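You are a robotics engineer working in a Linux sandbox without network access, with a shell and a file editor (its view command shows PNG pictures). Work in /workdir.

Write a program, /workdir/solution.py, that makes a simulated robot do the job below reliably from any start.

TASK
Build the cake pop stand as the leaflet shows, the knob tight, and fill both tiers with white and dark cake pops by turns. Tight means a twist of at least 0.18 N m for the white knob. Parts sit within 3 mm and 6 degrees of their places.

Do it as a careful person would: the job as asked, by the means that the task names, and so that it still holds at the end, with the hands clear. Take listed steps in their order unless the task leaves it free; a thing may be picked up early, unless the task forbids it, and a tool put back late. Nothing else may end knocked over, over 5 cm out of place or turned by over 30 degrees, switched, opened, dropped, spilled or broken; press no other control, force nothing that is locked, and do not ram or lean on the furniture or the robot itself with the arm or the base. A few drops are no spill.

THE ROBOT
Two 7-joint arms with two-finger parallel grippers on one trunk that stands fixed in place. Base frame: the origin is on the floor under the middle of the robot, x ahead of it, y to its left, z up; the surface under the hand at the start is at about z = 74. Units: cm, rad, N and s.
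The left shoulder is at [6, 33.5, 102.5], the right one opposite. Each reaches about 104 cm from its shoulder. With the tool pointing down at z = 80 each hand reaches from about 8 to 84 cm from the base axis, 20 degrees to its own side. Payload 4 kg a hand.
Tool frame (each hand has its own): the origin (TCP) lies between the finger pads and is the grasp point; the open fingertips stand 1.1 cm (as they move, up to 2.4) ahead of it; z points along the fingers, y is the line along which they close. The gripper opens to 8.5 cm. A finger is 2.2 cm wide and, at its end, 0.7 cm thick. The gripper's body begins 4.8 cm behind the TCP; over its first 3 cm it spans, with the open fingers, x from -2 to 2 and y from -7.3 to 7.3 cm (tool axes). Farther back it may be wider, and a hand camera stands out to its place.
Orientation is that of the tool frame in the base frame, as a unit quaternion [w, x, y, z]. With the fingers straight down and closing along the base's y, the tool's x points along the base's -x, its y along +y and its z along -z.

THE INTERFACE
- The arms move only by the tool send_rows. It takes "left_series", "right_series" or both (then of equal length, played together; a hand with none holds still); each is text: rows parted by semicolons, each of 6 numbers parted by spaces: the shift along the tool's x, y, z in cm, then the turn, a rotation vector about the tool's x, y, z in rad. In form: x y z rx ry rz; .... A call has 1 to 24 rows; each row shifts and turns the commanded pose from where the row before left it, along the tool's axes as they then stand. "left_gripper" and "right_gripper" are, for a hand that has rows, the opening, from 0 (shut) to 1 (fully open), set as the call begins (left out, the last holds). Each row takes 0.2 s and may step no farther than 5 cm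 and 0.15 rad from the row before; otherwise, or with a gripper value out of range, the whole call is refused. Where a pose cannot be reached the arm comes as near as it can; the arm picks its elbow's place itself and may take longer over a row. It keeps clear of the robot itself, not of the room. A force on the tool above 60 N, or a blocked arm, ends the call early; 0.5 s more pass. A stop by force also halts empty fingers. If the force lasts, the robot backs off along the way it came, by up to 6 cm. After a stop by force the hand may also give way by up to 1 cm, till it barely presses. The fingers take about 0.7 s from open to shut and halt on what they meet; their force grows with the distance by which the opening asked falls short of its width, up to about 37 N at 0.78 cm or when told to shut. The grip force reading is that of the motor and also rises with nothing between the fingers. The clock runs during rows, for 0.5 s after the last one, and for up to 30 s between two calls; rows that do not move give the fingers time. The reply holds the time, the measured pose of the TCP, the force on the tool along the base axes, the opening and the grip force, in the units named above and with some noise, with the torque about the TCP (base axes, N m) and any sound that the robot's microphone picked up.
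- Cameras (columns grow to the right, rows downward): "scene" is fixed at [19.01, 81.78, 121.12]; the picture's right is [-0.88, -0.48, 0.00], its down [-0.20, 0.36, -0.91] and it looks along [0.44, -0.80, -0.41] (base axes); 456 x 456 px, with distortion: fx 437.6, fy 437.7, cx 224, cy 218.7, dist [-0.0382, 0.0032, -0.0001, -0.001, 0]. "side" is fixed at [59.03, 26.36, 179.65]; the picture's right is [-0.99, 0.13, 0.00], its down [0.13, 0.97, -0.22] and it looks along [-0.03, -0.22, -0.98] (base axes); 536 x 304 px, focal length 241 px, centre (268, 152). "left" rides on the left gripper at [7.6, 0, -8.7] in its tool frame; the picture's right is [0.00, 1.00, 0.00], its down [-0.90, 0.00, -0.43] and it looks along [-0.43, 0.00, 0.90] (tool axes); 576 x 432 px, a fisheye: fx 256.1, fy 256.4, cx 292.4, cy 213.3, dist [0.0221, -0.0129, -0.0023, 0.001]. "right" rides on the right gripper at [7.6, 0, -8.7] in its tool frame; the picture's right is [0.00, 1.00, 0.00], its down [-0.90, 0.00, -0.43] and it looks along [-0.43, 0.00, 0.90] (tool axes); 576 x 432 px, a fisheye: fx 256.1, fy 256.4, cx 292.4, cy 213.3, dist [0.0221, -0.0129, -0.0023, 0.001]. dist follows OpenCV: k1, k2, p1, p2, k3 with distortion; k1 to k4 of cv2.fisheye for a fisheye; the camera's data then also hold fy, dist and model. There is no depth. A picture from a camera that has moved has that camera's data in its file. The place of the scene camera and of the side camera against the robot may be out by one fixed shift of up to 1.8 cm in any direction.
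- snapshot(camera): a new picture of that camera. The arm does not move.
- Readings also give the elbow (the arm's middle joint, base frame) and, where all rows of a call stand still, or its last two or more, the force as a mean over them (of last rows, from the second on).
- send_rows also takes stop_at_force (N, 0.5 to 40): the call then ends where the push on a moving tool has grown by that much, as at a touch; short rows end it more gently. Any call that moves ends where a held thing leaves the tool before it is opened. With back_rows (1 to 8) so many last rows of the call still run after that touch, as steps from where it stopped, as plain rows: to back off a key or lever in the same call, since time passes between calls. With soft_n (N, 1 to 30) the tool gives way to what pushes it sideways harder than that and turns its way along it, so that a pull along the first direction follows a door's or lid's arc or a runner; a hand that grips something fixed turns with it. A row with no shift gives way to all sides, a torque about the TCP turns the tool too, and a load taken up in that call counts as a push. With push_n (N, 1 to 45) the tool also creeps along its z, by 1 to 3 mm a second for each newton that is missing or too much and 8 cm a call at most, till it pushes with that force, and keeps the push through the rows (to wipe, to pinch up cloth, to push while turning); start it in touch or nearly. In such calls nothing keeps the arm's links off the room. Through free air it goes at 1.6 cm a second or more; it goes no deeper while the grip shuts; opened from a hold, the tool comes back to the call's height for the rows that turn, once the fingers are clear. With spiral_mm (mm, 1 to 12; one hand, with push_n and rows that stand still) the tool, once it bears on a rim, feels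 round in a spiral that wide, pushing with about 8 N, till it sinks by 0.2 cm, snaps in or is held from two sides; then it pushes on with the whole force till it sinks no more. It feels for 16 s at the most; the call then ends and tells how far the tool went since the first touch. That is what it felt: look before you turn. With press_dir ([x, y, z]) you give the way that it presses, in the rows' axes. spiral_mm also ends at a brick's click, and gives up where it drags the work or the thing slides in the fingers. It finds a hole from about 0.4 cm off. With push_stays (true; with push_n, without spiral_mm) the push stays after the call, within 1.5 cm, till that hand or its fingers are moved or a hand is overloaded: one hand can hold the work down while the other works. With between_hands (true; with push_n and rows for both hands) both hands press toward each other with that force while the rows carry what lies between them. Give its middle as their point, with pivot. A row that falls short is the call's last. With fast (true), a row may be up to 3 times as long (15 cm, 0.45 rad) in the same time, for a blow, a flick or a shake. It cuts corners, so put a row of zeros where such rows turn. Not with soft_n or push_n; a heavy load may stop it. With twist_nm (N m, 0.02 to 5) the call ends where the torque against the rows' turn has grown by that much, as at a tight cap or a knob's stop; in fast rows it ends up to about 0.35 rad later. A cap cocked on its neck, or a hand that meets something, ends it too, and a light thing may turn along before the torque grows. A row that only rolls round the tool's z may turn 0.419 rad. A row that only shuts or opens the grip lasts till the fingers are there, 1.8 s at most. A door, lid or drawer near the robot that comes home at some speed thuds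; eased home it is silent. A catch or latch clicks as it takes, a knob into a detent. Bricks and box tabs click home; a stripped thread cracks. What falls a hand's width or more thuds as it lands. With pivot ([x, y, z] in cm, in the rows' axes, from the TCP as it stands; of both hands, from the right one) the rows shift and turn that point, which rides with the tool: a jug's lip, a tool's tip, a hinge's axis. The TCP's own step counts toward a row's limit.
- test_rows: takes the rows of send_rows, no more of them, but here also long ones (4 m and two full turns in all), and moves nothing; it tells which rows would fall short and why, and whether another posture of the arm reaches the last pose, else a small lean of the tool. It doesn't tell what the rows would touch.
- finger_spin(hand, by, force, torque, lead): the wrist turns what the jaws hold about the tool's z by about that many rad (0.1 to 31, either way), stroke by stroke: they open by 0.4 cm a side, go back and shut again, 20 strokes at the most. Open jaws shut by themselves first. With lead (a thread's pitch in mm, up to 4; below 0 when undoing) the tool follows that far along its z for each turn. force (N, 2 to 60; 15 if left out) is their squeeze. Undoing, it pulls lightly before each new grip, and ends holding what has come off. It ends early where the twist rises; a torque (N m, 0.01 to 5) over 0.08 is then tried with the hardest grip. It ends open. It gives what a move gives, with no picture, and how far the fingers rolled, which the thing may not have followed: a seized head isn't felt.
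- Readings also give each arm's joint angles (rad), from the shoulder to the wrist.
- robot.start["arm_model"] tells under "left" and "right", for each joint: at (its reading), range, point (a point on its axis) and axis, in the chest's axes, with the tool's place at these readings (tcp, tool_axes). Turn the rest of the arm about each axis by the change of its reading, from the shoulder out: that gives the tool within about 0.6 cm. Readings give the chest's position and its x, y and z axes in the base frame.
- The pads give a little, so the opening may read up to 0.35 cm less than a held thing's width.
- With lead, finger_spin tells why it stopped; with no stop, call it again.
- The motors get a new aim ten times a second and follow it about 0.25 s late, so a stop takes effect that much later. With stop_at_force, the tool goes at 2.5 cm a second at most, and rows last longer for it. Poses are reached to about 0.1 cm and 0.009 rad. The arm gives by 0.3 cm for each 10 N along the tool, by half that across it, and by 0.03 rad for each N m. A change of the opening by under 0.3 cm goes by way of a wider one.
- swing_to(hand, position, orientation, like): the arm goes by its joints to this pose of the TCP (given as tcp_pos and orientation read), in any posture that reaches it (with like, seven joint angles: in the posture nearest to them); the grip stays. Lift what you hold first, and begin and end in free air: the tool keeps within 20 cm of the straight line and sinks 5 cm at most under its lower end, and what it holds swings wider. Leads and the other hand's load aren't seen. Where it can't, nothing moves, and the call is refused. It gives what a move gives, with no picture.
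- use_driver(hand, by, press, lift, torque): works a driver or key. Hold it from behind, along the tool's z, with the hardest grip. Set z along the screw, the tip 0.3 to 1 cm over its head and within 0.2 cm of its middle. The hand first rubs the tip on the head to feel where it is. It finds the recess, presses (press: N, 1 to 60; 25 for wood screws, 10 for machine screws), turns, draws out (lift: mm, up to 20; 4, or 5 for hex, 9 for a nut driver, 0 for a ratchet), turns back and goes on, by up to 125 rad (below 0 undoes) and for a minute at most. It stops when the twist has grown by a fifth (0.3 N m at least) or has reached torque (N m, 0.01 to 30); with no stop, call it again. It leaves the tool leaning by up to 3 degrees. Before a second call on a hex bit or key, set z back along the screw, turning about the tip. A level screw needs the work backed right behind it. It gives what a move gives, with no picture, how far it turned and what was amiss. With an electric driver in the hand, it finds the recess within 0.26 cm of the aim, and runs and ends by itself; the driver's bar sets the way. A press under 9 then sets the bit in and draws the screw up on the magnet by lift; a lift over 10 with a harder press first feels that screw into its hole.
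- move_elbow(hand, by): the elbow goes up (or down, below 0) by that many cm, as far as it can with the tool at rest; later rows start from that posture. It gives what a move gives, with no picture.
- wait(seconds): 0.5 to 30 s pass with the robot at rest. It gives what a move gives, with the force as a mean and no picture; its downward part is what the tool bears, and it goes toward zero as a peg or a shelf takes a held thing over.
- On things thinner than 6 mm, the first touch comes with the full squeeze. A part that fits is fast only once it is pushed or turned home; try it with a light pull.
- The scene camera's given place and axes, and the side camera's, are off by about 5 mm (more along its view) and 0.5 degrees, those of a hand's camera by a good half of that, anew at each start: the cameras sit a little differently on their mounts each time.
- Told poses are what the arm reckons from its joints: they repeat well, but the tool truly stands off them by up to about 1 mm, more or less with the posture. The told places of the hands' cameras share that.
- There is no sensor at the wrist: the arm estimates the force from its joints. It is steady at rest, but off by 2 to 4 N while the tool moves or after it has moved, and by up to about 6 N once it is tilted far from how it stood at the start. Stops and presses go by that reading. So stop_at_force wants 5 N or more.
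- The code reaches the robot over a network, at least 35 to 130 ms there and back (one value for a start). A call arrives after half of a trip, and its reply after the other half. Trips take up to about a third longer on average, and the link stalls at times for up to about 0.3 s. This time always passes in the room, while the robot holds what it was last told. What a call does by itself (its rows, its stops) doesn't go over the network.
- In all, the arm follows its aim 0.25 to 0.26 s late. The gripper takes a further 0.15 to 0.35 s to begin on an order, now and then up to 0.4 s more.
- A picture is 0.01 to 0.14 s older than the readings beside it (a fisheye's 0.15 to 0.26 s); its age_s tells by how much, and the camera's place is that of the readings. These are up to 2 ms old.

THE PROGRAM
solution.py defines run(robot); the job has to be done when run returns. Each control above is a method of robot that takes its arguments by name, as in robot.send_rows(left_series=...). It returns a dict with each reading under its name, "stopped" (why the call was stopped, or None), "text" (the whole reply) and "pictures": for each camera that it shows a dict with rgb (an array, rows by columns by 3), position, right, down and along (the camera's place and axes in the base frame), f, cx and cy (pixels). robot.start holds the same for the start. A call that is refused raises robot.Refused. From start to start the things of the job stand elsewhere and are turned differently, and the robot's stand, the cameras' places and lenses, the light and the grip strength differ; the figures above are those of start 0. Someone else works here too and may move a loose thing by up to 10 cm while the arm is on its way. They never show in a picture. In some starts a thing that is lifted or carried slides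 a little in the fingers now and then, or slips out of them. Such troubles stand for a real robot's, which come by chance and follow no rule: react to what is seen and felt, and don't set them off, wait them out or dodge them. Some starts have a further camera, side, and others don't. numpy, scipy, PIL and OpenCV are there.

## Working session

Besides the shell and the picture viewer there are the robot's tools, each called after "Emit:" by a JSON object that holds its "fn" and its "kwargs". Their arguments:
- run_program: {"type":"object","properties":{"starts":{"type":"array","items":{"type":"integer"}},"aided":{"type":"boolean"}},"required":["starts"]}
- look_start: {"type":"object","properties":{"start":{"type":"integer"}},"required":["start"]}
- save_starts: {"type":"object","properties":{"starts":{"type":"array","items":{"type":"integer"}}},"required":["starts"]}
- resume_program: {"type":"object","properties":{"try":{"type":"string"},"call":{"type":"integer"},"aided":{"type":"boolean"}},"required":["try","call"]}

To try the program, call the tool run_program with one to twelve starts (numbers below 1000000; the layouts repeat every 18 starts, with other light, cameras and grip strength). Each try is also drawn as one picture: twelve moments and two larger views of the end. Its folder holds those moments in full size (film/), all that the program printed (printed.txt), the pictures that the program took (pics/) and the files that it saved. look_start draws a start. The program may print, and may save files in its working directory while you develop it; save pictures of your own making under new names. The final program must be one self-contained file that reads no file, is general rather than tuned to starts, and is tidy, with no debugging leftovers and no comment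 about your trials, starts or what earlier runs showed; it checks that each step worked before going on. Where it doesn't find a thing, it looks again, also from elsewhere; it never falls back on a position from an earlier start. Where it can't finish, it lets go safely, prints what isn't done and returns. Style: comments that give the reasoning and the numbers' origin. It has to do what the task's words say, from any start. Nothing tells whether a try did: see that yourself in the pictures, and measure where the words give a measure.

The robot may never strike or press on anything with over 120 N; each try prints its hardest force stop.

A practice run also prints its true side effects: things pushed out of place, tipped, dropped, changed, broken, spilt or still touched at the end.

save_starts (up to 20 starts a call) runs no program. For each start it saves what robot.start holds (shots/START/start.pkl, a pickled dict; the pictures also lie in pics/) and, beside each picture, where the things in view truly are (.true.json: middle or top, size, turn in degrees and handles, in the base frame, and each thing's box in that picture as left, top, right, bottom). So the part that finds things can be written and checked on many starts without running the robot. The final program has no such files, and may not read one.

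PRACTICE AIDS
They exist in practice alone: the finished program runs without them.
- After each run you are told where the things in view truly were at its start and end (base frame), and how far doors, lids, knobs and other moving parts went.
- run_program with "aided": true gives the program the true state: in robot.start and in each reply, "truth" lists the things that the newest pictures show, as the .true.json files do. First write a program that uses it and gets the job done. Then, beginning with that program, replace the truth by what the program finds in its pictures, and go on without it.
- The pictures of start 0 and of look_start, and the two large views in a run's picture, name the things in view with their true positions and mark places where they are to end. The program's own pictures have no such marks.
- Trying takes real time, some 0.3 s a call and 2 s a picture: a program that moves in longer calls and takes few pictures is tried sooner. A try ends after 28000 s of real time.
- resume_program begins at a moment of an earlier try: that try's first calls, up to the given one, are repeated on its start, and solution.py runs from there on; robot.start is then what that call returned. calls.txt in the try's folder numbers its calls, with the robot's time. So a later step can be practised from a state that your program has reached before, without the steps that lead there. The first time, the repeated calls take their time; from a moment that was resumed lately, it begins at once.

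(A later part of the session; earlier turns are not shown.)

```bash
cd /workdir; sed -n 212,245p src/c_view.py; echo ------; cat src/e_world.py; echo -----; cat src/h_arm.py
```

```text
        self.seen = int(seen.sum())
        self.support = np.sum(clarity * (abs(gap - jacobian @ state) < 1.2)) / max(self.seen, 1)


def pad_outline(view, opening):
    """The pads' outline against the table.

    Their edges are rounded, so it lies 0.13 to 0.19 cm inside the corners of a sharp box.
    """
    inner, tip, side = 0.985 * opening / 2, fingertip(opening) - 0.185, 0.966
    outer = inner + 0.83
    lines = [([-side, inner, tip - 3.3], [-side, inner, tip - 0.5], [0, -1, 0], 14),
             ([-0.6, inner, tip], [0.6, inner, tip], [0, -1, 0], 8),
             ([side, inner + 0.2, tip], [side, outer - 0.15, tip], [0, 0, 1], 6),
             ([side, outer, tip - 0.15], [side, outer, tip - 0.6], [0, 1, 0], 4)]
    return [line(view.from_tool(mirror * a), view.from_tool(mirror * b), view.tool @ (mirror * out), count, LIGHT, -1)
            for mirror in np.array([[1, 1, 1], [1, -1, 1]]) for a, b, out, count in lines]


def fit_mount(views):
    """Where a hand's camera truly sits, from the pads in pictures taken with the nominal mount."""
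    def outline(mount, view):
        # To a camera that is off, the pads seem off the other way.
        back = view.tool @ turn(-mount[3:]) @ view.tool.T
        nominal = view.from_tool(CAMERA_PLACE)
        edges = pad_outline(view, round(2 * view.opening) / 2)
        for edge in edges:
            edge.points = nominal + (edge.points - nominal - view.tool @ mount[:3]) @ back.T
        return edges

    # A shift of 1 cm moves the pads by 20 px, too far for one fit: it begins from several sides.
    starts = [np.array([x, y, 0, 0, 0, 0]) for x in (-0.6, 0, 0.6) for y in (-0.4, 0.4)]
    fits = [Fit(views, outline, start, [0.5] * 3 + [0.005] * 3, (12, 8, 4, 2.5, 2), True) for start in starts]
    return max(fits, key=lambda fit: fit.support)
------


# ------------------------------------------------------------------ what is known of the room

class Hole:
    """A hole for a stick; colour is what the leaflet wants in it, or None in the drying block."""

    def __init__(self, owner, index, mouth, depth, colour):
        self.owner, self.index, self.mouth, self.depth, self.colour = owner, index, mouth, depth, colour
        self.ball = mouth + (STICK_LENGTH - depth) * UP

    def holds(self, pop):
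        # A stick has some play in its hole, and may not have gone all the way in.
        return pop.is_pop and norm(pop.origin - self.ball - 0.3 * UP) < 1.3


class World:
    def __init__(self):
        self.foot = self.block = self.tray = self.leaflet = self.cup = None
        self.things = []        # the pops, and the parts that are not on the rod
        self.built = []         # the kinds of the parts on the rod
        self.tier_turn = np.pi / 4      # from the foot's x axis to a hole of the tier, as the leaflet shows

    def seat(self, kind):
        """A part as it sits in the finished stand."""
        return Thing(kind, self.foot.centre(SEATS[kind] + PARTS[kind][1]), -UP, heading(self.foot.yaw + self.tier_turn))

    def next_part(self):
        return next((kind for kind in PARTS if kind not in self.built), None)

    def on_rod(self, thing):
        """Whether a part has the rod in its bore, or rests on its tip."""
        return not thing.is_pop and thing.steep and Rod(*self.foot.values).gap(thing.end) < 0.4

    def holes(self):
        """In the leaflet's view from above, the foot's left hole and the tier's far left one are dark."""
        owners = [('block', self.block.holes(), BLOCK_HOLE_DEPTH)] if self.block else []
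        if 'tier' in self.built:
            owners.append(('tier', self.seat('tier').holes(), HOLE_DEPTH))
        owners.append(('foot', self.foot.holes(), HOLE_DEPTH))
        return [Hole(owner, i, mouth, depth, None if owner == 'block' else COLOURS[(i + 1) % 2])
                for owner, mouths, depth in owners for i, mouth in enumerate(mouths)]

    def pop_in(self, hole):
        return next(filter(hole.holds, self.things), None)

    def filled(self, hole):
        """Whether a hole has the pop in it that the leaflet wants there."""
        return any(hole.holds(thing) and thing.kind == hole.colour for thing in self.things)

    def hole_of(self, thing):
        return next((hole for hole in self.holes() if hole.holds(thing)), None)

    def fixtures(self):
        found = [Bench(self.leaflet)] + [slab for slab in (self.foot, self.block, self.tray, self.leaflet, self.cup) if slab]
        return found + [self.seat(kind) for kind in self.built]

    def obstacles(self, *without):
        rod = [Rod(*self.foot.values)] if self.foot else []
        return [obstacle for obstacle in self.fixtures() + rod + self.things if obstacle not in without]

    def room(self, points):
        """The free space round points, leaving the loose things out."""
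        return np.minimum.reduce([fixture.gap(points) for fixture in self.fixtures()])

    def wooden_tops(self):
        """The foot, the block and the built tier, each with the height of its face."""
        tops = [(self.foot, FOOT_TOP), (self.block, BLOCK_TOP), ('tier' in self.built and self.seat('tier'), TIER_TOP)]
        return [(solid, top) for solid, top in tops if solid]

    def floor(self, points):
        """The height of the flat surface under each point."""
        floor = np.full(points.shape[:-1], TABLE)
        for solid, top in [(self.tray, TRAY_FLOOR), (self.tray, TRAY_RIM)] * bool(self.tray) + self.wooden_tops():
            floor[(top < points[..., 2]) & (solid.gap(points * [1, 1, 0] + (top - 0.05) * UP) < 0)] = top
        return floor

    def bed(self, place, radius):
        """Where a round, flat underside comes to rest: its middle lies as low as the floor lets it.

        Returns the middle and the way up from it.
        """
        offsets = level_patch(radius, radius / 12).reshape(-1, 3)
        offsets = offsets[norm(offsets) < radius]
        floor = self.floor(at_height(place, ROD_TOP) + offsets)
        *slope, height = optimize.linprog(UP, -(offsets + UP), -floor, bounds=(None, None)).x
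        return at_height(place, height), unit(UP - [*slope, 0])

    def hides(self, view, points):
        """Which points the foot, the block or the tier hide: the line of sight comes out through their top."""
        sight, hidden = view.position - points, False
        for solid, top in self.wooden_tops():
            rise = top - 0.1 - points[..., 2:]
            hidden = hidden | ((rise[..., 0] > 0) & (solid.gap(points + sight * rise / sight[..., 2:]) < 0.3))
        return hidden


def box_gaps(points, boxes):
    """The distance from each point to the nearest of the boxes."""
    return beyond(*(np.maximum(boxes[:, 0, i] - points[..., i, None], points[..., i, None] - boxes[:, 1, i])
                    for i in range(3))).min(-1)


def gripper_gaps(poses, boxes, obstacles, held=None):
    """How near the gripper, with what it holds, comes to each obstacle: one column for each."""
    corners = np.vstack([beads(box_corners(box)) for box in boxes])
    spheres = np.vstack([corners, held.beads()]) if held else corners
    centres = poses.to_room(spheres[:, :3])
    low, high = boxes[:, 0].min(0) - 4, boxes[:, 1].max(0) + 4
    columns = []
    for obstacle in obstacles:
        edges = obstacle.beads()
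        # A pop is all beads, so the gripper's corners tell nothing new about it.
        first = len(corners) * getattr(obstacle, 'is_pop', False)
        faces = (obstacle.gap(centres[:, first:]) - spheres[first:, 3]).min(1, initial=9.0)
        local = poses.to_tool(edges[:, :3])
        near = np.all((local > low) & (local < high), -1)
        gaps = np.full(near.shape, 9.0)
        gaps[near] = box_gaps(local[near], boxes)
        columns.append(np.minimum(faces, (gaps - edges[:, 3]).min(1, initial=9.0)))
    return np.column_stack(columns)
-----


# ------------------------------------------------------------------ the arms

# From robot.start['arm_model']: three joints meet in the shoulder and three in the wrist.
SHOULDER = np.array([6.0, 33.5, 102.5])
UPPER_ARM, FOREARM, HAND = 42.07, 31.44, 31.0
STRETCH = 71.3          # shoulder to wrist; the elbow is then still bent by half a radian
EASY_JOINTS = [0.0, 0.2, 0.0, 1.7, 0.0, 1.25, 0.0]      # elbow up, fingers down, no joint near a limit


class Pose:
    """One or many poses of a tool: the TCP, and the tool's axes as columns."""

    def __init__(self, tcp, axes):
        self.tcp, self.ahead = np.broadcast_arrays(np.array(tcp, float), np.asarray(axes)[..., 2])
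        self.axes = np.broadcast_to(axes, self.tcp.shape + (3,))

    def __getitem__(self, index):
        return Pose(self.tcp[index], self.axes[index])

    def __len__(self):
        return len(self.tcp)

    def shifted(self, shift):
        return Pose(self.tcp + shift, self.axes)

    def backed(self, distance):
        return self.shifted(-distance * self.ahead)

    def turned(self, rotation, centre):
        return Pose(centre + rotation @ (self.tcp - centre), rotation @ self.axes)

    def plumb(self):
        return self.turned(shortest_turn(self.ahead, -UP), self.tcp)

    @property
    def camera(self):
        return self.tcp + self.axes @ CAMERA_PLACE

    def to_room(self, points):
        return self.tcp[..., None, :] + points @ np.swapaxes(self.axes, -1, -2)

    def to_tool(self, points):
        return (points - self.tcp[..., None, :]) @ self.axes

    def misses(self, other, distance, angle):
        return norm(self.tcp - other.tcp) > distance or norm(turn_vector(self.axes.T @ other.axes)) > angle


def leaning(lean, spin):
    """Tool axes: fingers down and spun about the vertical, then tipped by the rotation vector lean."""
    return turn(lean) @ turn(np.multiply.outer(spin, UP)) @ DOWN


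def glide(a, b, extra_turns=0):
    """Poses from a to b, 1.2 cm or 0.045 rad apart: close enough not to skip over a stick."""
    leans = [shortest_turn(-UP, pose.ahead) for pose in (a, b)]
    spin, end_spin = (bearing(-lean.T @ pose.axes[:, 0]) for lean, pose in zip(leans, (a, b)))
    lean, end_lean = turn_vector(leans)
    whirl = wrap(end_spin - spin) + extra_turns * TAU
    count = int(max(norm(b.tcp - a.tcp) / 1.2, (norm(end_lean - lean) + abs(whirl)) / 0.045)) + 2
    return Pose(np.linspace(a.tcp, b.tcp, count),
                leaning(np.linspace(lean, end_lean, count), np.linspace(spin, spin + whirl, count)))


class Arm:
    def __init__(self, robot, side):
        self.robot, self.side = robot, side
        self.sign = 1 if side == 'left' else -1
        self.shoulder = SHOULDER * [1, self.sign, 1]
        # At home the hand is beside the work and its camera on the far side, which puts
        # the last joint in the middle of its range.
        self.home = Pose([40.0, 51.0 * self.sign, 105.0], leaning(np.zeros(3), np.pi))
        self.other, self.mount = None, np.zeros(6)
        self.held, self.width = None, 0.0       # the thing in the fingers, in the tool's axes, and how wide it is
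        self.aim, self.shunned = None, []       # the last pose it went for, and those where something failed
        self.take(robot.start)

    def take(self, reply):
        def read(name):
            return reply[f'{self.side}_{name}']

        self.pose = Pose(read('tcp_pos'), Rotation.from_quat(np.roll(read('orientation'), -1)).as_matrix())
        self.opening, self.squeeze = read('grip_width'), read('grasp_force')
        self.joints = np.array(read('joint angles'))
        self.force, self.moment = np.array(read('wrist_force')), np.array(read('moment'))
        stopped = reply.get('stopped')
        if self.held and (self.opening < self.width - 0.8 or 'left the tool' in (stopped or '')):
            # The fingers may have shut on something else, such as the rod, and would carry it off.
            kind = self.held.kind
            self.let_go(self.width + RELEASE)
            raise Trouble(f'the {NAMES[kind]} has left the {self.side} hand')
        return stopped

    @property
    def load(self):
        """The held thing, in the room's axes."""
        return self.held.moved(self.pose.axes, self.pose.tcp)

    @load.setter
    def load(self, thing):
        self.held = thing.moved(self.pose.axes.T, -self.pose.tcp @ self.pose.axes)

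    def posture(self, poses):
        """The wrist's place and its three joint angles, with the elbow up as the arm likes it."""
        wrist = poses.tcp - HAND * poses.ahead
        way, stretch = unit(wrist - self.shoulder), norm(wrist - self.shoulder)[..., None]
        along = (UPPER_ARM ** 2 - FOREARM ** 2 + stretch ** 2) / (2 * stretch)
        rise = np.sqrt(np.maximum(UPPER_ARM ** 2 - along ** 2, 1))
        fore = unit((stretch - along) * way - rise * unit(UP - way * way[..., 2:]))
        elbow_axis, bend_axis = unit(np.cross(UP, way)), unit(np.cross(fore, poses.ahead))

        def angle(a, b, about):
            return self.sign * np.arctan2(dot(np.cross(a, b), about), dot(a, b))

        return (wrist, angle(elbow_axis, bend_axis, fore), angle_between(fore, poses.ahead),
                angle(bend_axis, -poses.axes[..., 1], poses.ahead))

    def shares(self, poses):
        """For each of the arm's limits: 0 where it is far off, and 1 at the limit."""
        wrist, roll, bend, twist = self.posture(poses)
        stretch = norm(wrist - self.shoulder)
        # Each with the value up to which it is easy, and its limit.  The limits stay 0.15
        # to 0.3 rad inside the joints' ranges, away from the straight wrist, where the arm
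        # loses a freedom, from the trunk and from the other hand's home.
        limits = [(stretch, 66, STRETCH), (stretch, 42, 34), (wrist[..., 0], 32, 24),
                  (self.sign * wrist[..., 1], -12, -32), (self.sign * poses.tcp[..., 1], -22, -36),
                  (abs(roll), 1.0, 1.8), (bend, 0.7, 0.35), (bend, 1.6, 1.9), (abs(twist), 1.8, 2.8)]
        return np.array([np.maximum((value - easy) / (limit - easy), 0) for value, easy, limit in limits])

    def strain(self, poses):
        """0 where the arm is at ease, about 1 near a limit, and infinite beyond."""
        shares = self.shares(poses)
        # Poses within some 3 cm and 25 degrees of a failed one count as hard.
        likeness = [np.exp(np.einsum('...ij,ij', poses.axes, pose.axes) / 0.2 - 15 - (norm(poses.tcp - pose.tcp) / 3) ** 2)
                    for pose in self.shunned]
        return np.where(shares > 1, np.inf, shares ** 2).sum(0) + 2 * sum(likeness)

    def within_reach(self, poses):
        """The poses, drawn level toward the shoulder where they are too far from it."""
        way = poses.tcp - HAND * poses.ahead - self.shoulder
        level = way * [1, 1, 0]
        excess = norm(level) - np.sqrt((STRETCH + 0.3) ** 2 - way[..., 2] ** 2)
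        return poses.shifted(-unit(level) * np.maximum(excess, 0)[..., None])

    def rows(self, poses, pace):
        """Rows through these poses, of at most `pace` cm and 0.14 rad."""
        rows, last = [], self.pose
        for pose in poses:
            spin = turn_vector(last.axes.T @ pose.axes)
            count = int(max(norm(pose.tcp - last.tcp) / pace, norm(spin) / 0.14)) + 1
            for i in range(count):
                axes = last.axes @ turn(spin * i / count)
                rows.append([*(pose.tcp - last.tcp) @ axes / count, *spin / count])
            last = pose
        return rows

    def series(self, rows):
        return {f'{self.side}_series': ';'.join(' '.join(f'{value:.5f}' for value in row) for row in rows)}

    def send(self, rows, **options):
        """Returns why the arm stopped early, or None."""
        for first in range(0, len(rows), 24):
            stopped = self.take(self.robot.send_rows(**self.series(rows[first:first + 24]), **options))
            if stopped:
                return stopped

    def follow(self, poses, pace=4.0):
        """Through free air.  Two still rows let the arm settle before a picture."""
        stopped = self.send(self.rows(poses, pace) + still(2))
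        if stopped:
            raise Trouble(f'the {self.side} arm was stopped: {stopped}')

    def feel(self, pose, force, pace=0.4):
        """Slowly to a pose; tells whether a touch stopped it."""
        return bool(self.send(self.rows([pose], pace), stop_at_force=force))

    def grip(self, opening):
        self.send(still(2), **{f'{self.side}_gripper': opening / OPEN})

    def roll(self, angle, **options):
        """About the tool's z, in the longest rows that are allowed for that."""
        count = int(abs(angle) / 0.4) + 1
        return self.send([[0, 0, 0, 0, 0, angle / count]] * count + still(1), **options)

    def let_go(self, opening):
        self.held = None
        self.grip(opening)

    def aimed(self, goal):
        """The pose, turned least from the present one, that brings the held thing to the goal."""
        load = self.load
        rotation = shortest_turn(load.axis, goal.axis)
        if load.kind == 'tier':
            rotation = turn(UP * wrap(bearing(goal.spoke) - bearing(rotation @ load.spoke), TAU / 4)) @ rotation
        return Pose(goal.origin - rotation @ (load.origin - self.pose.tcp), rotation @ self.pose.axes)

    def tip_at(self, point):
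        """The pose that holds a pop plumb with its tip at a point."""
        return self.aimed(Thing(self.held.kind, point + STICK_LENGTH * UP))

    @property
    def overhang(self):
        """How far a held thing reaches beyond the fingertips."""
        return max(self.held.beads()[:, 2].max() - 2, 0) if self.held else 0

    def swing_home(self):
        """By the joints, which also undoes a wound-up wrist or a flipped shoulder."""
        position = self.home.tcp + self.overhang / 2 * UP
        orientation = np.roll(Rotation.from_matrix(np.array(self.home.axes)).as_quat(), 1)
        self.take(self.robot.swing_to(hand=self.side, position=position.tolist(), orientation=orientation.tolist(),
                                      like=EASY_JOINTS))

    def raise_elbow(self):
        """The third joint reads 0 with the elbow at its highest."""
        if abs(self.joints[2]) > 0.5:
            with contextlib.suppress(self.robot.Refused):
                self.take(self.robot.move_elbow(hand=self.side, by=15))

    def look(self):
        picture = self.robot.snapshot(camera=self.side)['pictures'][self.side]
        return View(picture, self.side, self.pose.tcp, self.opening, self.mount)


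def still(count):
    return [[0.0] * 6] * count
```

```bash
cd /workdir; cat src/i_plan.py
```

```text
# ------------------------------------------------------------------ planning

# Ways to take a thing in ever tighter places: how far above the usual place the fingers stay
# (as a share of the grip's depth) and how far to the side of it, how much wider than the
# thing they open, and what that costs in safety.  The last suits straight walls alone.
STYLES = np.array([(0.0, 0.0, 1.8, 0.0), (0.27, 0.0, 1.8, 0.3), (0.27, 0.0, 0.8, 1.2), (0.27, 0.5, 0.9, 2.0),
                   (0.27, -0.5, 0.9, 2.0), (0.5, 0.0, 0.8, 2.2), (1.1, 0.0, 1.2, 4.0)])
HOVER = 6.0         # from here the camera checks a thing before the fingers go round it
ELBOW_ROOM = 9.0    # what stands this near to a thing may keep the hand's body from it
RELAY_COST = 3.0    # of setting a thing down on the way, to take it anew


class Holds:
    """Ways for a thing to sit in the fingers: its origin and its frame in the tool's axes.

    The fingers close on `width`, `depth` behind their tips and `along` the thing's axis.
    The axis is pitched from the tool's z toward the camera, and yawed toward a finger.
    With by_corner, depth tells how far the pads' leading corner passes the axis.
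    """

    def __init__(self, width, depth, alongs, pitches, yaws=(0,), by_corner=False):
        along, pitch, yaw = np.array(list(itertools.product(alongs, np.radians(pitches), np.radians(yaws)))).T
        aims = np.column_stack([np.cos(yaw) * np.sin(pitch), np.sin(yaw), np.cos(yaw) * np.cos(pitch)])
        self.width, self.depth, self.frames = width, depth, shortest_turn(UP, aims)
        onward = unit(UP - aims * aims[:, 2:]) if by_corner else UP
        corner = PAD_HALF_WIDTH * np.clip(onward * [1.5, 0, 0], -1, 1)
        self.origins = fingertip(width) * UP + corner - depth * onward - along[:, None] * aims
        self.costs = np.minimum(pitch ** 2 * np.where(pitch < 0, 1.5, 1), 2.5) + 2 * yaw ** 2

    @classmethod
    def of(cls, arm):
        """The one hold that an arm has."""
        holds = cls(arm.width, 0, [0], [0])
        holds.origins, holds.frames = arm.held.origin[None], arm.held.frame[None]
        return holds

    def poses(self, thing, count):
        """The tool's poses for each hold, in `count` even steps round the thing's axis."""
        spins = turn(np.multiply.outer(np.arange(count) * TAU / count, UP))
        axes = thing.frame @ spins @ np.swapaxes(self.frames, 1, 2)[:, None]
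        return Pose(thing.origin - np.einsum('hsij,hj->hsi', axes, self.origins), axes)


PITCHES = (0, 15, 30, 45, 60, -15, -30, -45, -60)
# The hub is only 2 cm high and the collar 1.2 cm.  A stick that is pitched away from the
# camera by 15 to 60 degrees hides behind its ball; one that lies is 82 degrees from plumb.
HOLDS = {'column': Holds(3.0, 1.1, [1.2], PITCHES), 'tier': Holds(2.8, 1.1, [0.6], PITCHES),
         'collar': Holds(2.2, 0.5, [0.4], PITCHES), 'knob': Holds(2.9, 1.1, [1.3], PITCHES)}
# A toppled part is taken aslant, so that the hand leans the other way once the part stands.
# The pads stay 0.45 cm clear of what it lies on.  The collar is too small to be held by a corner.
SLANTS = (15, 30, 37, 45, 52, 60, 75, 90, 110, 135, -15, -30, -45, -52, -60, -90, -135)
TOPPLED_HOLDS = {kind: Holds(2 * PARTS[kind][0], PARTS[kind][0] - 0.45, [along], slants, by_corner=True)
                 for kind, along, slants in (('column', 1.6, SLANTS), ('knob', 1.0, SLANTS),
                                             ('collar', 0.4, (70, 80, 90, 110, -70, -80, -90, -110)))}
COLLAR_TILT = np.radians(35)    # let go like this it falls flat, for its balance point is at 59 degrees
HOLDS['white'] = HOLDS['dark'] = Holds(
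    2 * BALL_RADIUS, 1.1, [0], (0, 15, 30, 42, 54, 66, 82, 100, -10, -66, -82, -100, -115, -130),
    (0, 20, -20, 40, -40, 55, -55))
# Where there is no room for the fingers beside its ball, a pop is fetched out by its stick.
STICK_HOLDS = Holds(2 * STICK_RADIUS, 0.7, [3.2, 4.5, 6.5], (67, 82, 97, 112, -67, -82, -97, -112, -127))


def makeshift_holds(thing):
    """Holds that only serve to fetch a thing out of a corner: a toppled part by its two ends, or near either."""
    if not thing.toppled:
        return [STICK_HOLDS] * thing.is_pop
    return [Holds(thing.length, thing.radius - 0.45, [thing.length / 2], [0], (90, -90)),
            Holds(2 * thing.radius, thing.radius - 0.45, np.array([0.1, 0.7, 0.9]) * thing.length,
                  (45, 68, 90, 112, 135, -45, -68, -90, -112, -135), by_corner=True)]


def unease(poses, boxes, obstacles):
    """The cost of coming near things: slight at 1 cm, and infinite within what the cameras may err by."""
    if not len(poses):
        return np.zeros(0)
    gaps = gripper_gaps(poses, boxes, obstacles)
    return np.where(gaps < 0.12, np.inf, 4 * np.exp(-abs(gaps) / 0.3)).sum(1)


def jaws(width, spare):
    """All that the fingers sweep as they shut on a thing."""
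    tip = fingertip(width)
    swept = [[-PAD_HALF_WIDTH, -(width + spare) / 2, tip - 3.75], [PAD_HALF_WIDTH, (width + spare) / 2, tip]]
    return np.concatenate([gripper_boxes(width + spare), [swept]])


class Bulk:
    """What of a thing the fingers have to keep off: the tier's disc, and a pop's stick or its ball."""

    def __init__(self, thing, holds):
        self.thing = thing
        if holds is STICK_HOLDS:
            self.spheres = beads(thing.origin, BALL_RADIUS)
        elif thing.is_pop:
            self.spheres = beads(thing.at(np.geomspace(1.7, STICK_LENGTH, 16)), STICK_RADIUS)
        else:
            self.spheres = beads([])

    def gap(self, points):
        if self.thing.kind != 'tier':
            return np.full(points.shape[:-1], np.inf)
        start, *size = self.thing.cylinders()[1]
        return cylinder_gap(points, self.thing.at(start), self.thing.axis, *size)

    def beads(self):
        return self.spheres


def rise_of(thing, world):
    """How far a thing has to move straight up or down to be free of its place."""
    hole = world.hole_of(thing)
    if hole:
        return hole.depth + 1.8
    return ROD_TOP + 1.4 - thing.end[2] if world.on_rod(thing) else 2.5


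def view_gaps(poses, tips, obstacles):
    """How near anything comes to the camera's line of sight to the tip of a pop that the hand holds plumb."""
    line = tips + np.arange(2, 16)[:, None, None] * unit(poses.camera - tips)
    gaps = [thing.gap(line) for thing in obstacles if isinstance(thing, Thing)]
    gaps.append(norm(line - tips - STICK_LENGTH * UP) - BALL_RADIUS)
    gaps.append(box_gaps(poses.to_tool(line.swapaxes(0, 1)), finger_boxes(2 * BALL_RADIUS)).T)
    return np.min(gaps, (0, 1))


def as_let_go(thing):
    """A thing that is to lie is let go level and 0.2 cm over the table, which leaves room for the fingers."""
    return thing if thing.steep else Thing(thing.kind, thing.origin + 0.2 * UP, thing.axis * [1, 1, 0])


class Stances:
    """For each arm and hold, the best pose in which to take a thing where it is, or to leave it there.

    `drop` is how far it may fall as it is let go, because the fingers meet the table first.
    """

    def __init__(self, world, arms, thing, holds, taking, without=(), drop=0.0):
        self.arms, self.thing, self.holds, self.rise = arms, thing, holds, rise_of(thing, world)
        self.obstacles, self.hole = world.obstacles(thing, *without), world.hole_of(thing)
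        poses = holds.poses(thing if taking else as_let_go(thing), 4 if thing.kind == 'tier' and not taking else 24)
        poses = poses.shifted(drop * UP)
        stops = poses, poses.backed(HOVER if taking else 4.0), poses.shifted(self.rise * UP)
        costs = np.array([np.max([arm.strain(stop) for stop in stops], 0) for arm in arms])
        # Beyond 70 degrees of lean the forearm, which isn't modelled, would come too low.
        lean = angle_between(poses.ahead, -UP)
        costs += np.where(lean > np.radians(70), np.inf, 0.5 * lean ** 2)
        if thing.kind == 'knob' and world.on_rod(thing):
            # To be spun it has to sit along the tool's axis, with the last joint in the middle of
            # its range, and the other hand has to be able to hold the foot.
            costs += [np.where(lean > 0.25, np.inf, arm.posture(poses)[3] ** 2 + pressing_pose(world, arm.other)[1])
                      for arm in arms]
        alive = np.isfinite(costs).any(0)
        crowding, self.styles = np.full(alive.shape, np.inf), np.zeros(alive.shape, int)
        crowding[alive], self.styles[alive] = (self.taking if taking else self.leaving)(poses[alive])
        costs += crowding
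        self.poses, self.spins, self.costs = poses, costs.argmin(-1), costs.min(-1)
        self.least = np.min(self.costs + holds.costs)

    def taking(self, poses):
        thing, width = self.thing, self.holds.width
        best, styles = np.full(len(poses), np.inf), np.zeros(len(poses), int)
        # Most poses fail at the table, which is quick to test.  A rod that goes through the thing may be between the jaws.
        table, *others = self.obstacles
        through = [other for other in others if isinstance(other, Rod) and other.gap(thing.end) < 0.5]
        others = [other for other in others if other not in through]
        for style, (_, _, spare, extra) in enumerate(STYLES[:-1] if thing.is_pop or thing.toppled else STYLES):
            styled = self.styled(poses, style)
            cost = np.where(best > extra + 0.5, extra, np.inf)
            for boxes, obstacles in ((jaws(width, spare), [table]), (jaws(width, spare), others),
                                     (gripper_boxes(width), [Bulk(thing, self.holds)] + through)):
                alive = np.isfinite(cost)
                cost[alive] += unease(styled[alive], boxes, obstacles)
            styles[cost < best], best = style, np.minimum(best, cost)
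        return self.with_way_in(best, self.styled(poses, styles)), styles

    def leaving(self, poses):
        costs = unease(poses, gripper_boxes(self.holds.width + RELEASE), self.obstacles)
        if self.hole and len(poses):
            # The camera should see the stick meet its hole.
            costs += 4 * ramp(view_gaps(poses.shifted(self.hole.depth * UP), self.hole.mouth, self.obstacles), 0.9, 0.2)
        return self.with_way_in(costs, poses), 0

    def with_way_in(self, costs, poses):
        """The costs, raised where the way in or out is tighter than the place itself."""
        for passing in (poses.backed(3.0), poses.backed(HOVER), *(poses.shifted(s * self.rise * UP) for s in (0.5, 1))):
            alive = np.isfinite(costs)
            costs[alive] = np.maximum(costs[alive], unease(passing[alive], gripper_boxes(self.holds.width), self.obstacles))
        return costs

    def styled(self, poses, style):
        higher, aside = STYLES[style].T[:2, ..., None]
        return poses.shifted(higher * self.holds.depth * UP + aside * poses.axes[..., 0])

    def pose(self, arm, hold):
        """The pose, and how much wider than the thing the fingers open."""
        index = hold, self.spins[arm, hold]
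        return self.styled(self.poses[index], self.styles[index]), STYLES[self.styles[index], 2]


class Move:
    """The best way to take a thing from one place to another in one hold."""

    def __init__(self, source, target):
        costs = source.costs + target.costs + source.holds.costs
        arm, hold = np.unravel_index(costs.argmin(), costs.shape)
        self.arm, self.cost, self.thing, self.goal = source.arms[arm], costs.min(), source.thing, target.thing
        self.width, (self.pose, self.spare) = source.holds.width, source.pose(arm, hold)
        self.dbg = source.holds.frames[hold][:, 2], source.styles[hold, source.spins[arm, hold]]


def standing_in(hole, colour):
    return Thing(colour, hole.ball)


def standing_on(spot, kind):
    return Thing(kind, at_height(spot, TABLE + PARTS[kind][1]))


def free_spots(world, thing):
    """Three places on the table, with room round them and near the robot; the best comes first.

    A pop stays near where it is.  A part goes toward the middle, where both hands reach it.
    """
    spots = np.array(list(itertools.product(range(42, 76, 2), range(-44, 50, 2), [TABLE + 1.0])))
    free = np.minimum.reduce([other.gap(spots) for other in world.obstacles(thing)[1:]])
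    remote = 0.03 * norm(spots - thing.origin) + 0.12 * np.maximum(abs(spots[:, 1]) - 15, 0) * (not thing.is_pop)
    merit = np.minimum(free - (10 if thing.is_pop else 8), 0) - remote - 0.08 * abs(spots[:, 0] - 55)
    chosen = []
    for spot in spots[np.argsort(-merit)]:
        if len(chosen) < 3 and all(norm(spot - other) > 15 for other in chosen):
            chosen.append(spot)
    return chosen


def rests(world, thing):
    """Where a thing could wait to be taken anew: on the table, or in the block."""
    others = world.obstacles(thing)[1:]
    places = []
    for spot in free_spots(world, thing):
        if not thing.is_pop:
            places.append(standing_on(spot, thing.kind))
        if thing.toppled and thing.kind == 'collar':
            axes = heading(np.radians([120, 180, 240])) * np.sin(COLLAR_TILT) - UP * np.cos(COLLAR_TILT)
            places += [Thing('collar', at_height(spot, TABLE + 2.1), axis) for axis in axes]    # 0.5 cm clear
        # A part that lies the wrong way round, or stands on its head, is turned by way of its side.
        if thing.is_pop or thing.toppled:
            slope = (BALL_RADIUS - STICK_RADIUS) / STICK_LENGTH * thing.is_pop
            places += [Thing(thing.kind, at_height(spot, TABLE + thing.radius) - 2 * way, way - slope * UP)
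                       for way in heading(np.radians([-100, -50, 0, 50, 100]))]
    places = [place for place in places if min(other.gap(place.beads()[:, :3]).min() for other in others) > 2
              and norm(place.origin - thing.origin) + norm(place.end - thing.end) > 3]
    # A pop that stood near a fallen part would be in the way again.
    spare_holes = [hole for hole in world.holes() if not hole.colour and not world.pop_in(hole)
                   and all(other.is_pop or other.gap(hole.mouth) > ELBOW_ROOM for other in world.things)]
    return places + [standing_in(hole, thing.kind) for hole in spare_holes if thing.is_pop]


def relay(world, arms, source, targets):
    """The first move of the best way by a rest, and the cost of both moves."""
    thing, best = source.thing, (None, np.inf)
    makeshifts = [Stances(world, arms, thing, holds, True) for holds in makeshift_holds(thing)]
    for place in rests(world, thing):
        again = None
        for start in [source] + makeshifts * (not place.steep):
            if start.least + RELAY_COST > best[1]:
                continue
            first = Move(start, Stances(world, arms, place, start.holds, False, [thing]))
            if first.cost + RELAY_COST < best[1]:
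                again = again or Stances(world, arms, place, source.holds, True, [thing])
                then = min((Move(again, target).cost for target in targets), default=again.least)
                # A rest from which the goal is still out of reach is better than no move at all.
                best = min(best, (first, first.cost + RELAY_COST + min(then, 30)), key=lambda pair: pair[1])
    return best


def first_move(world, arms, things, targets):
    """The next move toward getting one of the things to one of the targets, or None."""
    targets = [target for target in targets if np.isfinite(target.least)]
    if not targets:
        return None
    sources = [Stances(world, arms, thing, targets[0].holds, True) for thing in things]
    moves = [Move(source, target) for source in sources for target in targets]
    # Pops that lie about fit few holes directly, so they go first where they do.
    best = min(moves, key=lambda move: move.cost + RELAY_COST * bool(world.hole_of(move.thing)))
    if best.cost < 7:       # dearer than that, two easy moves may be safer
        return best
    options = [(move, move.cost) for move in moves] + [relay(world, arms, source, targets) for source in sources]
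    best, cost = min(options, key=lambda pair: pair[1])
    return best if np.isfinite(cost) else None


def stand_up(world, arms, part):
    """The next move toward standing a toppled part on the table, or None."""
    return first_move(world, arms, [part], [Stances(world, arms, place, TOPPLED_HOLDS[part.kind], False, [part])
                                            for place in rests(world, part) if place.steep])


def plan(world, arms, things, goal):
    """The next move toward getting one of the things to the goal, or None."""
    if things[0].toppled:
        return stand_up(world, arms, things[0])
    parts = [thing for thing in things if not thing.is_pop]
    return first_move(world, arms, things, [Stances(world, arms, goal, HOLDS[goal.kind], False, parts)])


class Sweep:
    """The room that a hand takes as it spins the knob, with 2.5 cm to spare: its pads, its links and its camera."""
    STEPS = ((SEATS['knob'], 3.7), (SEATS['knob'] + 5.5, 7.3), (SEATS['knob'] + 10.5, 11.0))

    def __init__(self, foot):
        self.foot = foot

    def gap(self, points):
        return np.minimum.reduce([cylinder_gap(points, self.foot.centre(z), UP, radius, 20) for z, radius in self.STEPS]) - 2.5

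    def beads(self):
        return np.vstack([rim(self.foot.centre(z), UP, radius) for z, radius in self.STEPS]) + [0, 0, 0, 2.5]


def pressing_pose(world, arm):
    """Where a shut hand can hold the foot down while the other spins the knob, and the cost of that."""
    # Best from its own side, so that the forearms stay apart.
    veer, lean, spin = np.radians(list(itertools.product(range(-90, 91, 15), (25, 35, 45, 55), range(0, 360, 15)))).T
    outward = heading(arm.sign * (np.radians(105) + veer))
    axes = leaning(np.cross(UP, outward) * lean[:, None], spin)
    # 7.6 cm out is clear of the tier, and far enough in that the push doesn't tip the foot.
    poses = Pose(world.foot.centre(FOOT_TOP) + 7.6 * outward - fingertip(0) * axes[..., 2], axes)
    lowest = poses.to_room(np.vstack([box_corners(box) for box in finger_boxes(0.0)]))[..., 2].min(1)
    poses = poses.shifted((FOOT_TOP - lowest)[:, None] * UP)
    # The pads' flat end bears better than a corner.
    costs = arm.strain(poses) + arm.strain(poses.backed(HOVER)) + veer ** 2 + 2 * abs(axes[:, 2, 1]) + 4 * (lean - 0.7) ** 2
    knobs = [thing for thing in world.things if thing.kind == 'knob']
    for passing in (poses, poses.backed(HOVER)):
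        for obstacles in ([Sweep(world.foot)], world.obstacles(world.foot, *knobs)):
            alive = np.isfinite(costs)
            costs[alive] += unease(passing[alive], gripper_boxes(0.0), obstacles)
    return poses[costs.argmin()], costs.min()


class OtherHand:
    """The hand that isn't moving, as an obstacle."""

    def __init__(self, arm):
        self.pose, self.boxes = arm.pose, gripper_boxes(arm.opening)

    def gap(self, points):
        local = (points - self.pose.tcp) @ self.pose.axes
        return box_gaps(local, self.boxes)

    def beads(self):
        return beads(self.pose.to_room(np.vstack([box_edges(box, 4.0) for box in self.boxes[-5:]])))


class Clutter:
    """The layer over the table in which someone may have moved things."""

    def gap(self, points):
        return points[..., 2] - (CUP_TOP - 1.5)

    def beads(self):
        return beads([])


def route(arm, goal, obstacles):
    """Legs of a free path to a pose: up, across and down, no higher than need be."""
    boxes = gripper_boxes(arm.opening)

    def gaps(*legs):
        return np.min([gripper_gaps(arm.within_reach(leg), boxes, obstacles, arm.held).min(0) for leg in legs], 0)

    # The way out and the way in may be as tight as the ends are, and want 1 cm to spare where they can have it.
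    ends = gaps(arm.pose[None], goal[None])

    def lack(*legs):
        return max(np.max(np.minimum(ends, 1.0) - 0.1 - gaps(*legs)), 0)

    def from_under(pose):
        """A leaning hand may have to back out from under something before it can rise."""
        best, least = pose, lack(glide(pose, pose.shifted(14 * UP)))
        for backed in (pose.backed(distance) for distance in (2, 4, 7)):
            shortfall = lack(glide(pose, backed), glide(backed, backed.shifted(14 * UP))) if least else 0
            if shortfall < least - 0.05:
                best, least = backed, shortfall
        return best

    def excess(legs):
        return max(arm.shares(arm.within_reach(leg)).max() for leg in legs) - most_share

    def ways(height):
        """Straight across; or plumb, which keeps the wrist from flipping through straight and from its limit."""
        def lifted(pose, most=np.inf):
            return pose.shifted(np.clip(height - pose.tcp[2], 0, most) * UP)

        yield lifted(start), lifted(end)
        yield lifted(start, 12), lifted(start).plumb(), lifted(end).plumb(), lifted(end, 12)

    def crossing(a, b):
        # The wrist has to turn the way that keeps its last joint in range.
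        return min((glide(a, b, turns) for turns in (0, 1, -1)), key=lambda leg: abs(np.unwrap(arm.posture(leg)[3])).max())

    start, end = from_under(arm.pose), from_under(goal)
    most_share = max(1.1, arm.shares(arm.pose).max(), arm.shares(goal).max())
    options = []
    for height in np.arange(min(start.tcp[2], end.tcp[2], 112), 114, 2.5):
        for stops in ways(height):
            up, over, down = glide(start, stops[0]), list(map(crossing, stops, stops[1:])), glide(stops[-1], end)
            # The quick way across wants 2.5 cm to spare.
            spare, hard = gaps(*over).min(), np.clip(excess([up, *over, down]), 0, 1)
            if not arm.held and norm((end.tcp - start.tcp)[:2]) > 8:
                spare = min(spare, max(min(gripper_gaps(leg, boxes, [Clutter()]).min() for leg in over), 2.0))
            options.append((max(lack(up, down), 0.2 * (2.5 - spare)) + 0.4 * hard,
                            [glide(arm.pose, start), up, *over, down, glide(end, goal)]))
            if not hard:
                break
        if options[-1][0] <= 0:
            break
    legs = min(options, key=lambda option: option[0])[1]
    if np.any(gaps(*legs) < np.minimum(ends - 0.15, 0.1)):
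        raise Trouble(f'there is no free way for the {arm.side} hand')
    return [arm.within_reach(leg) for leg in legs if leg[0].misses(leg[-1], 0.02, 0.002) or len(leg) > 2]
```

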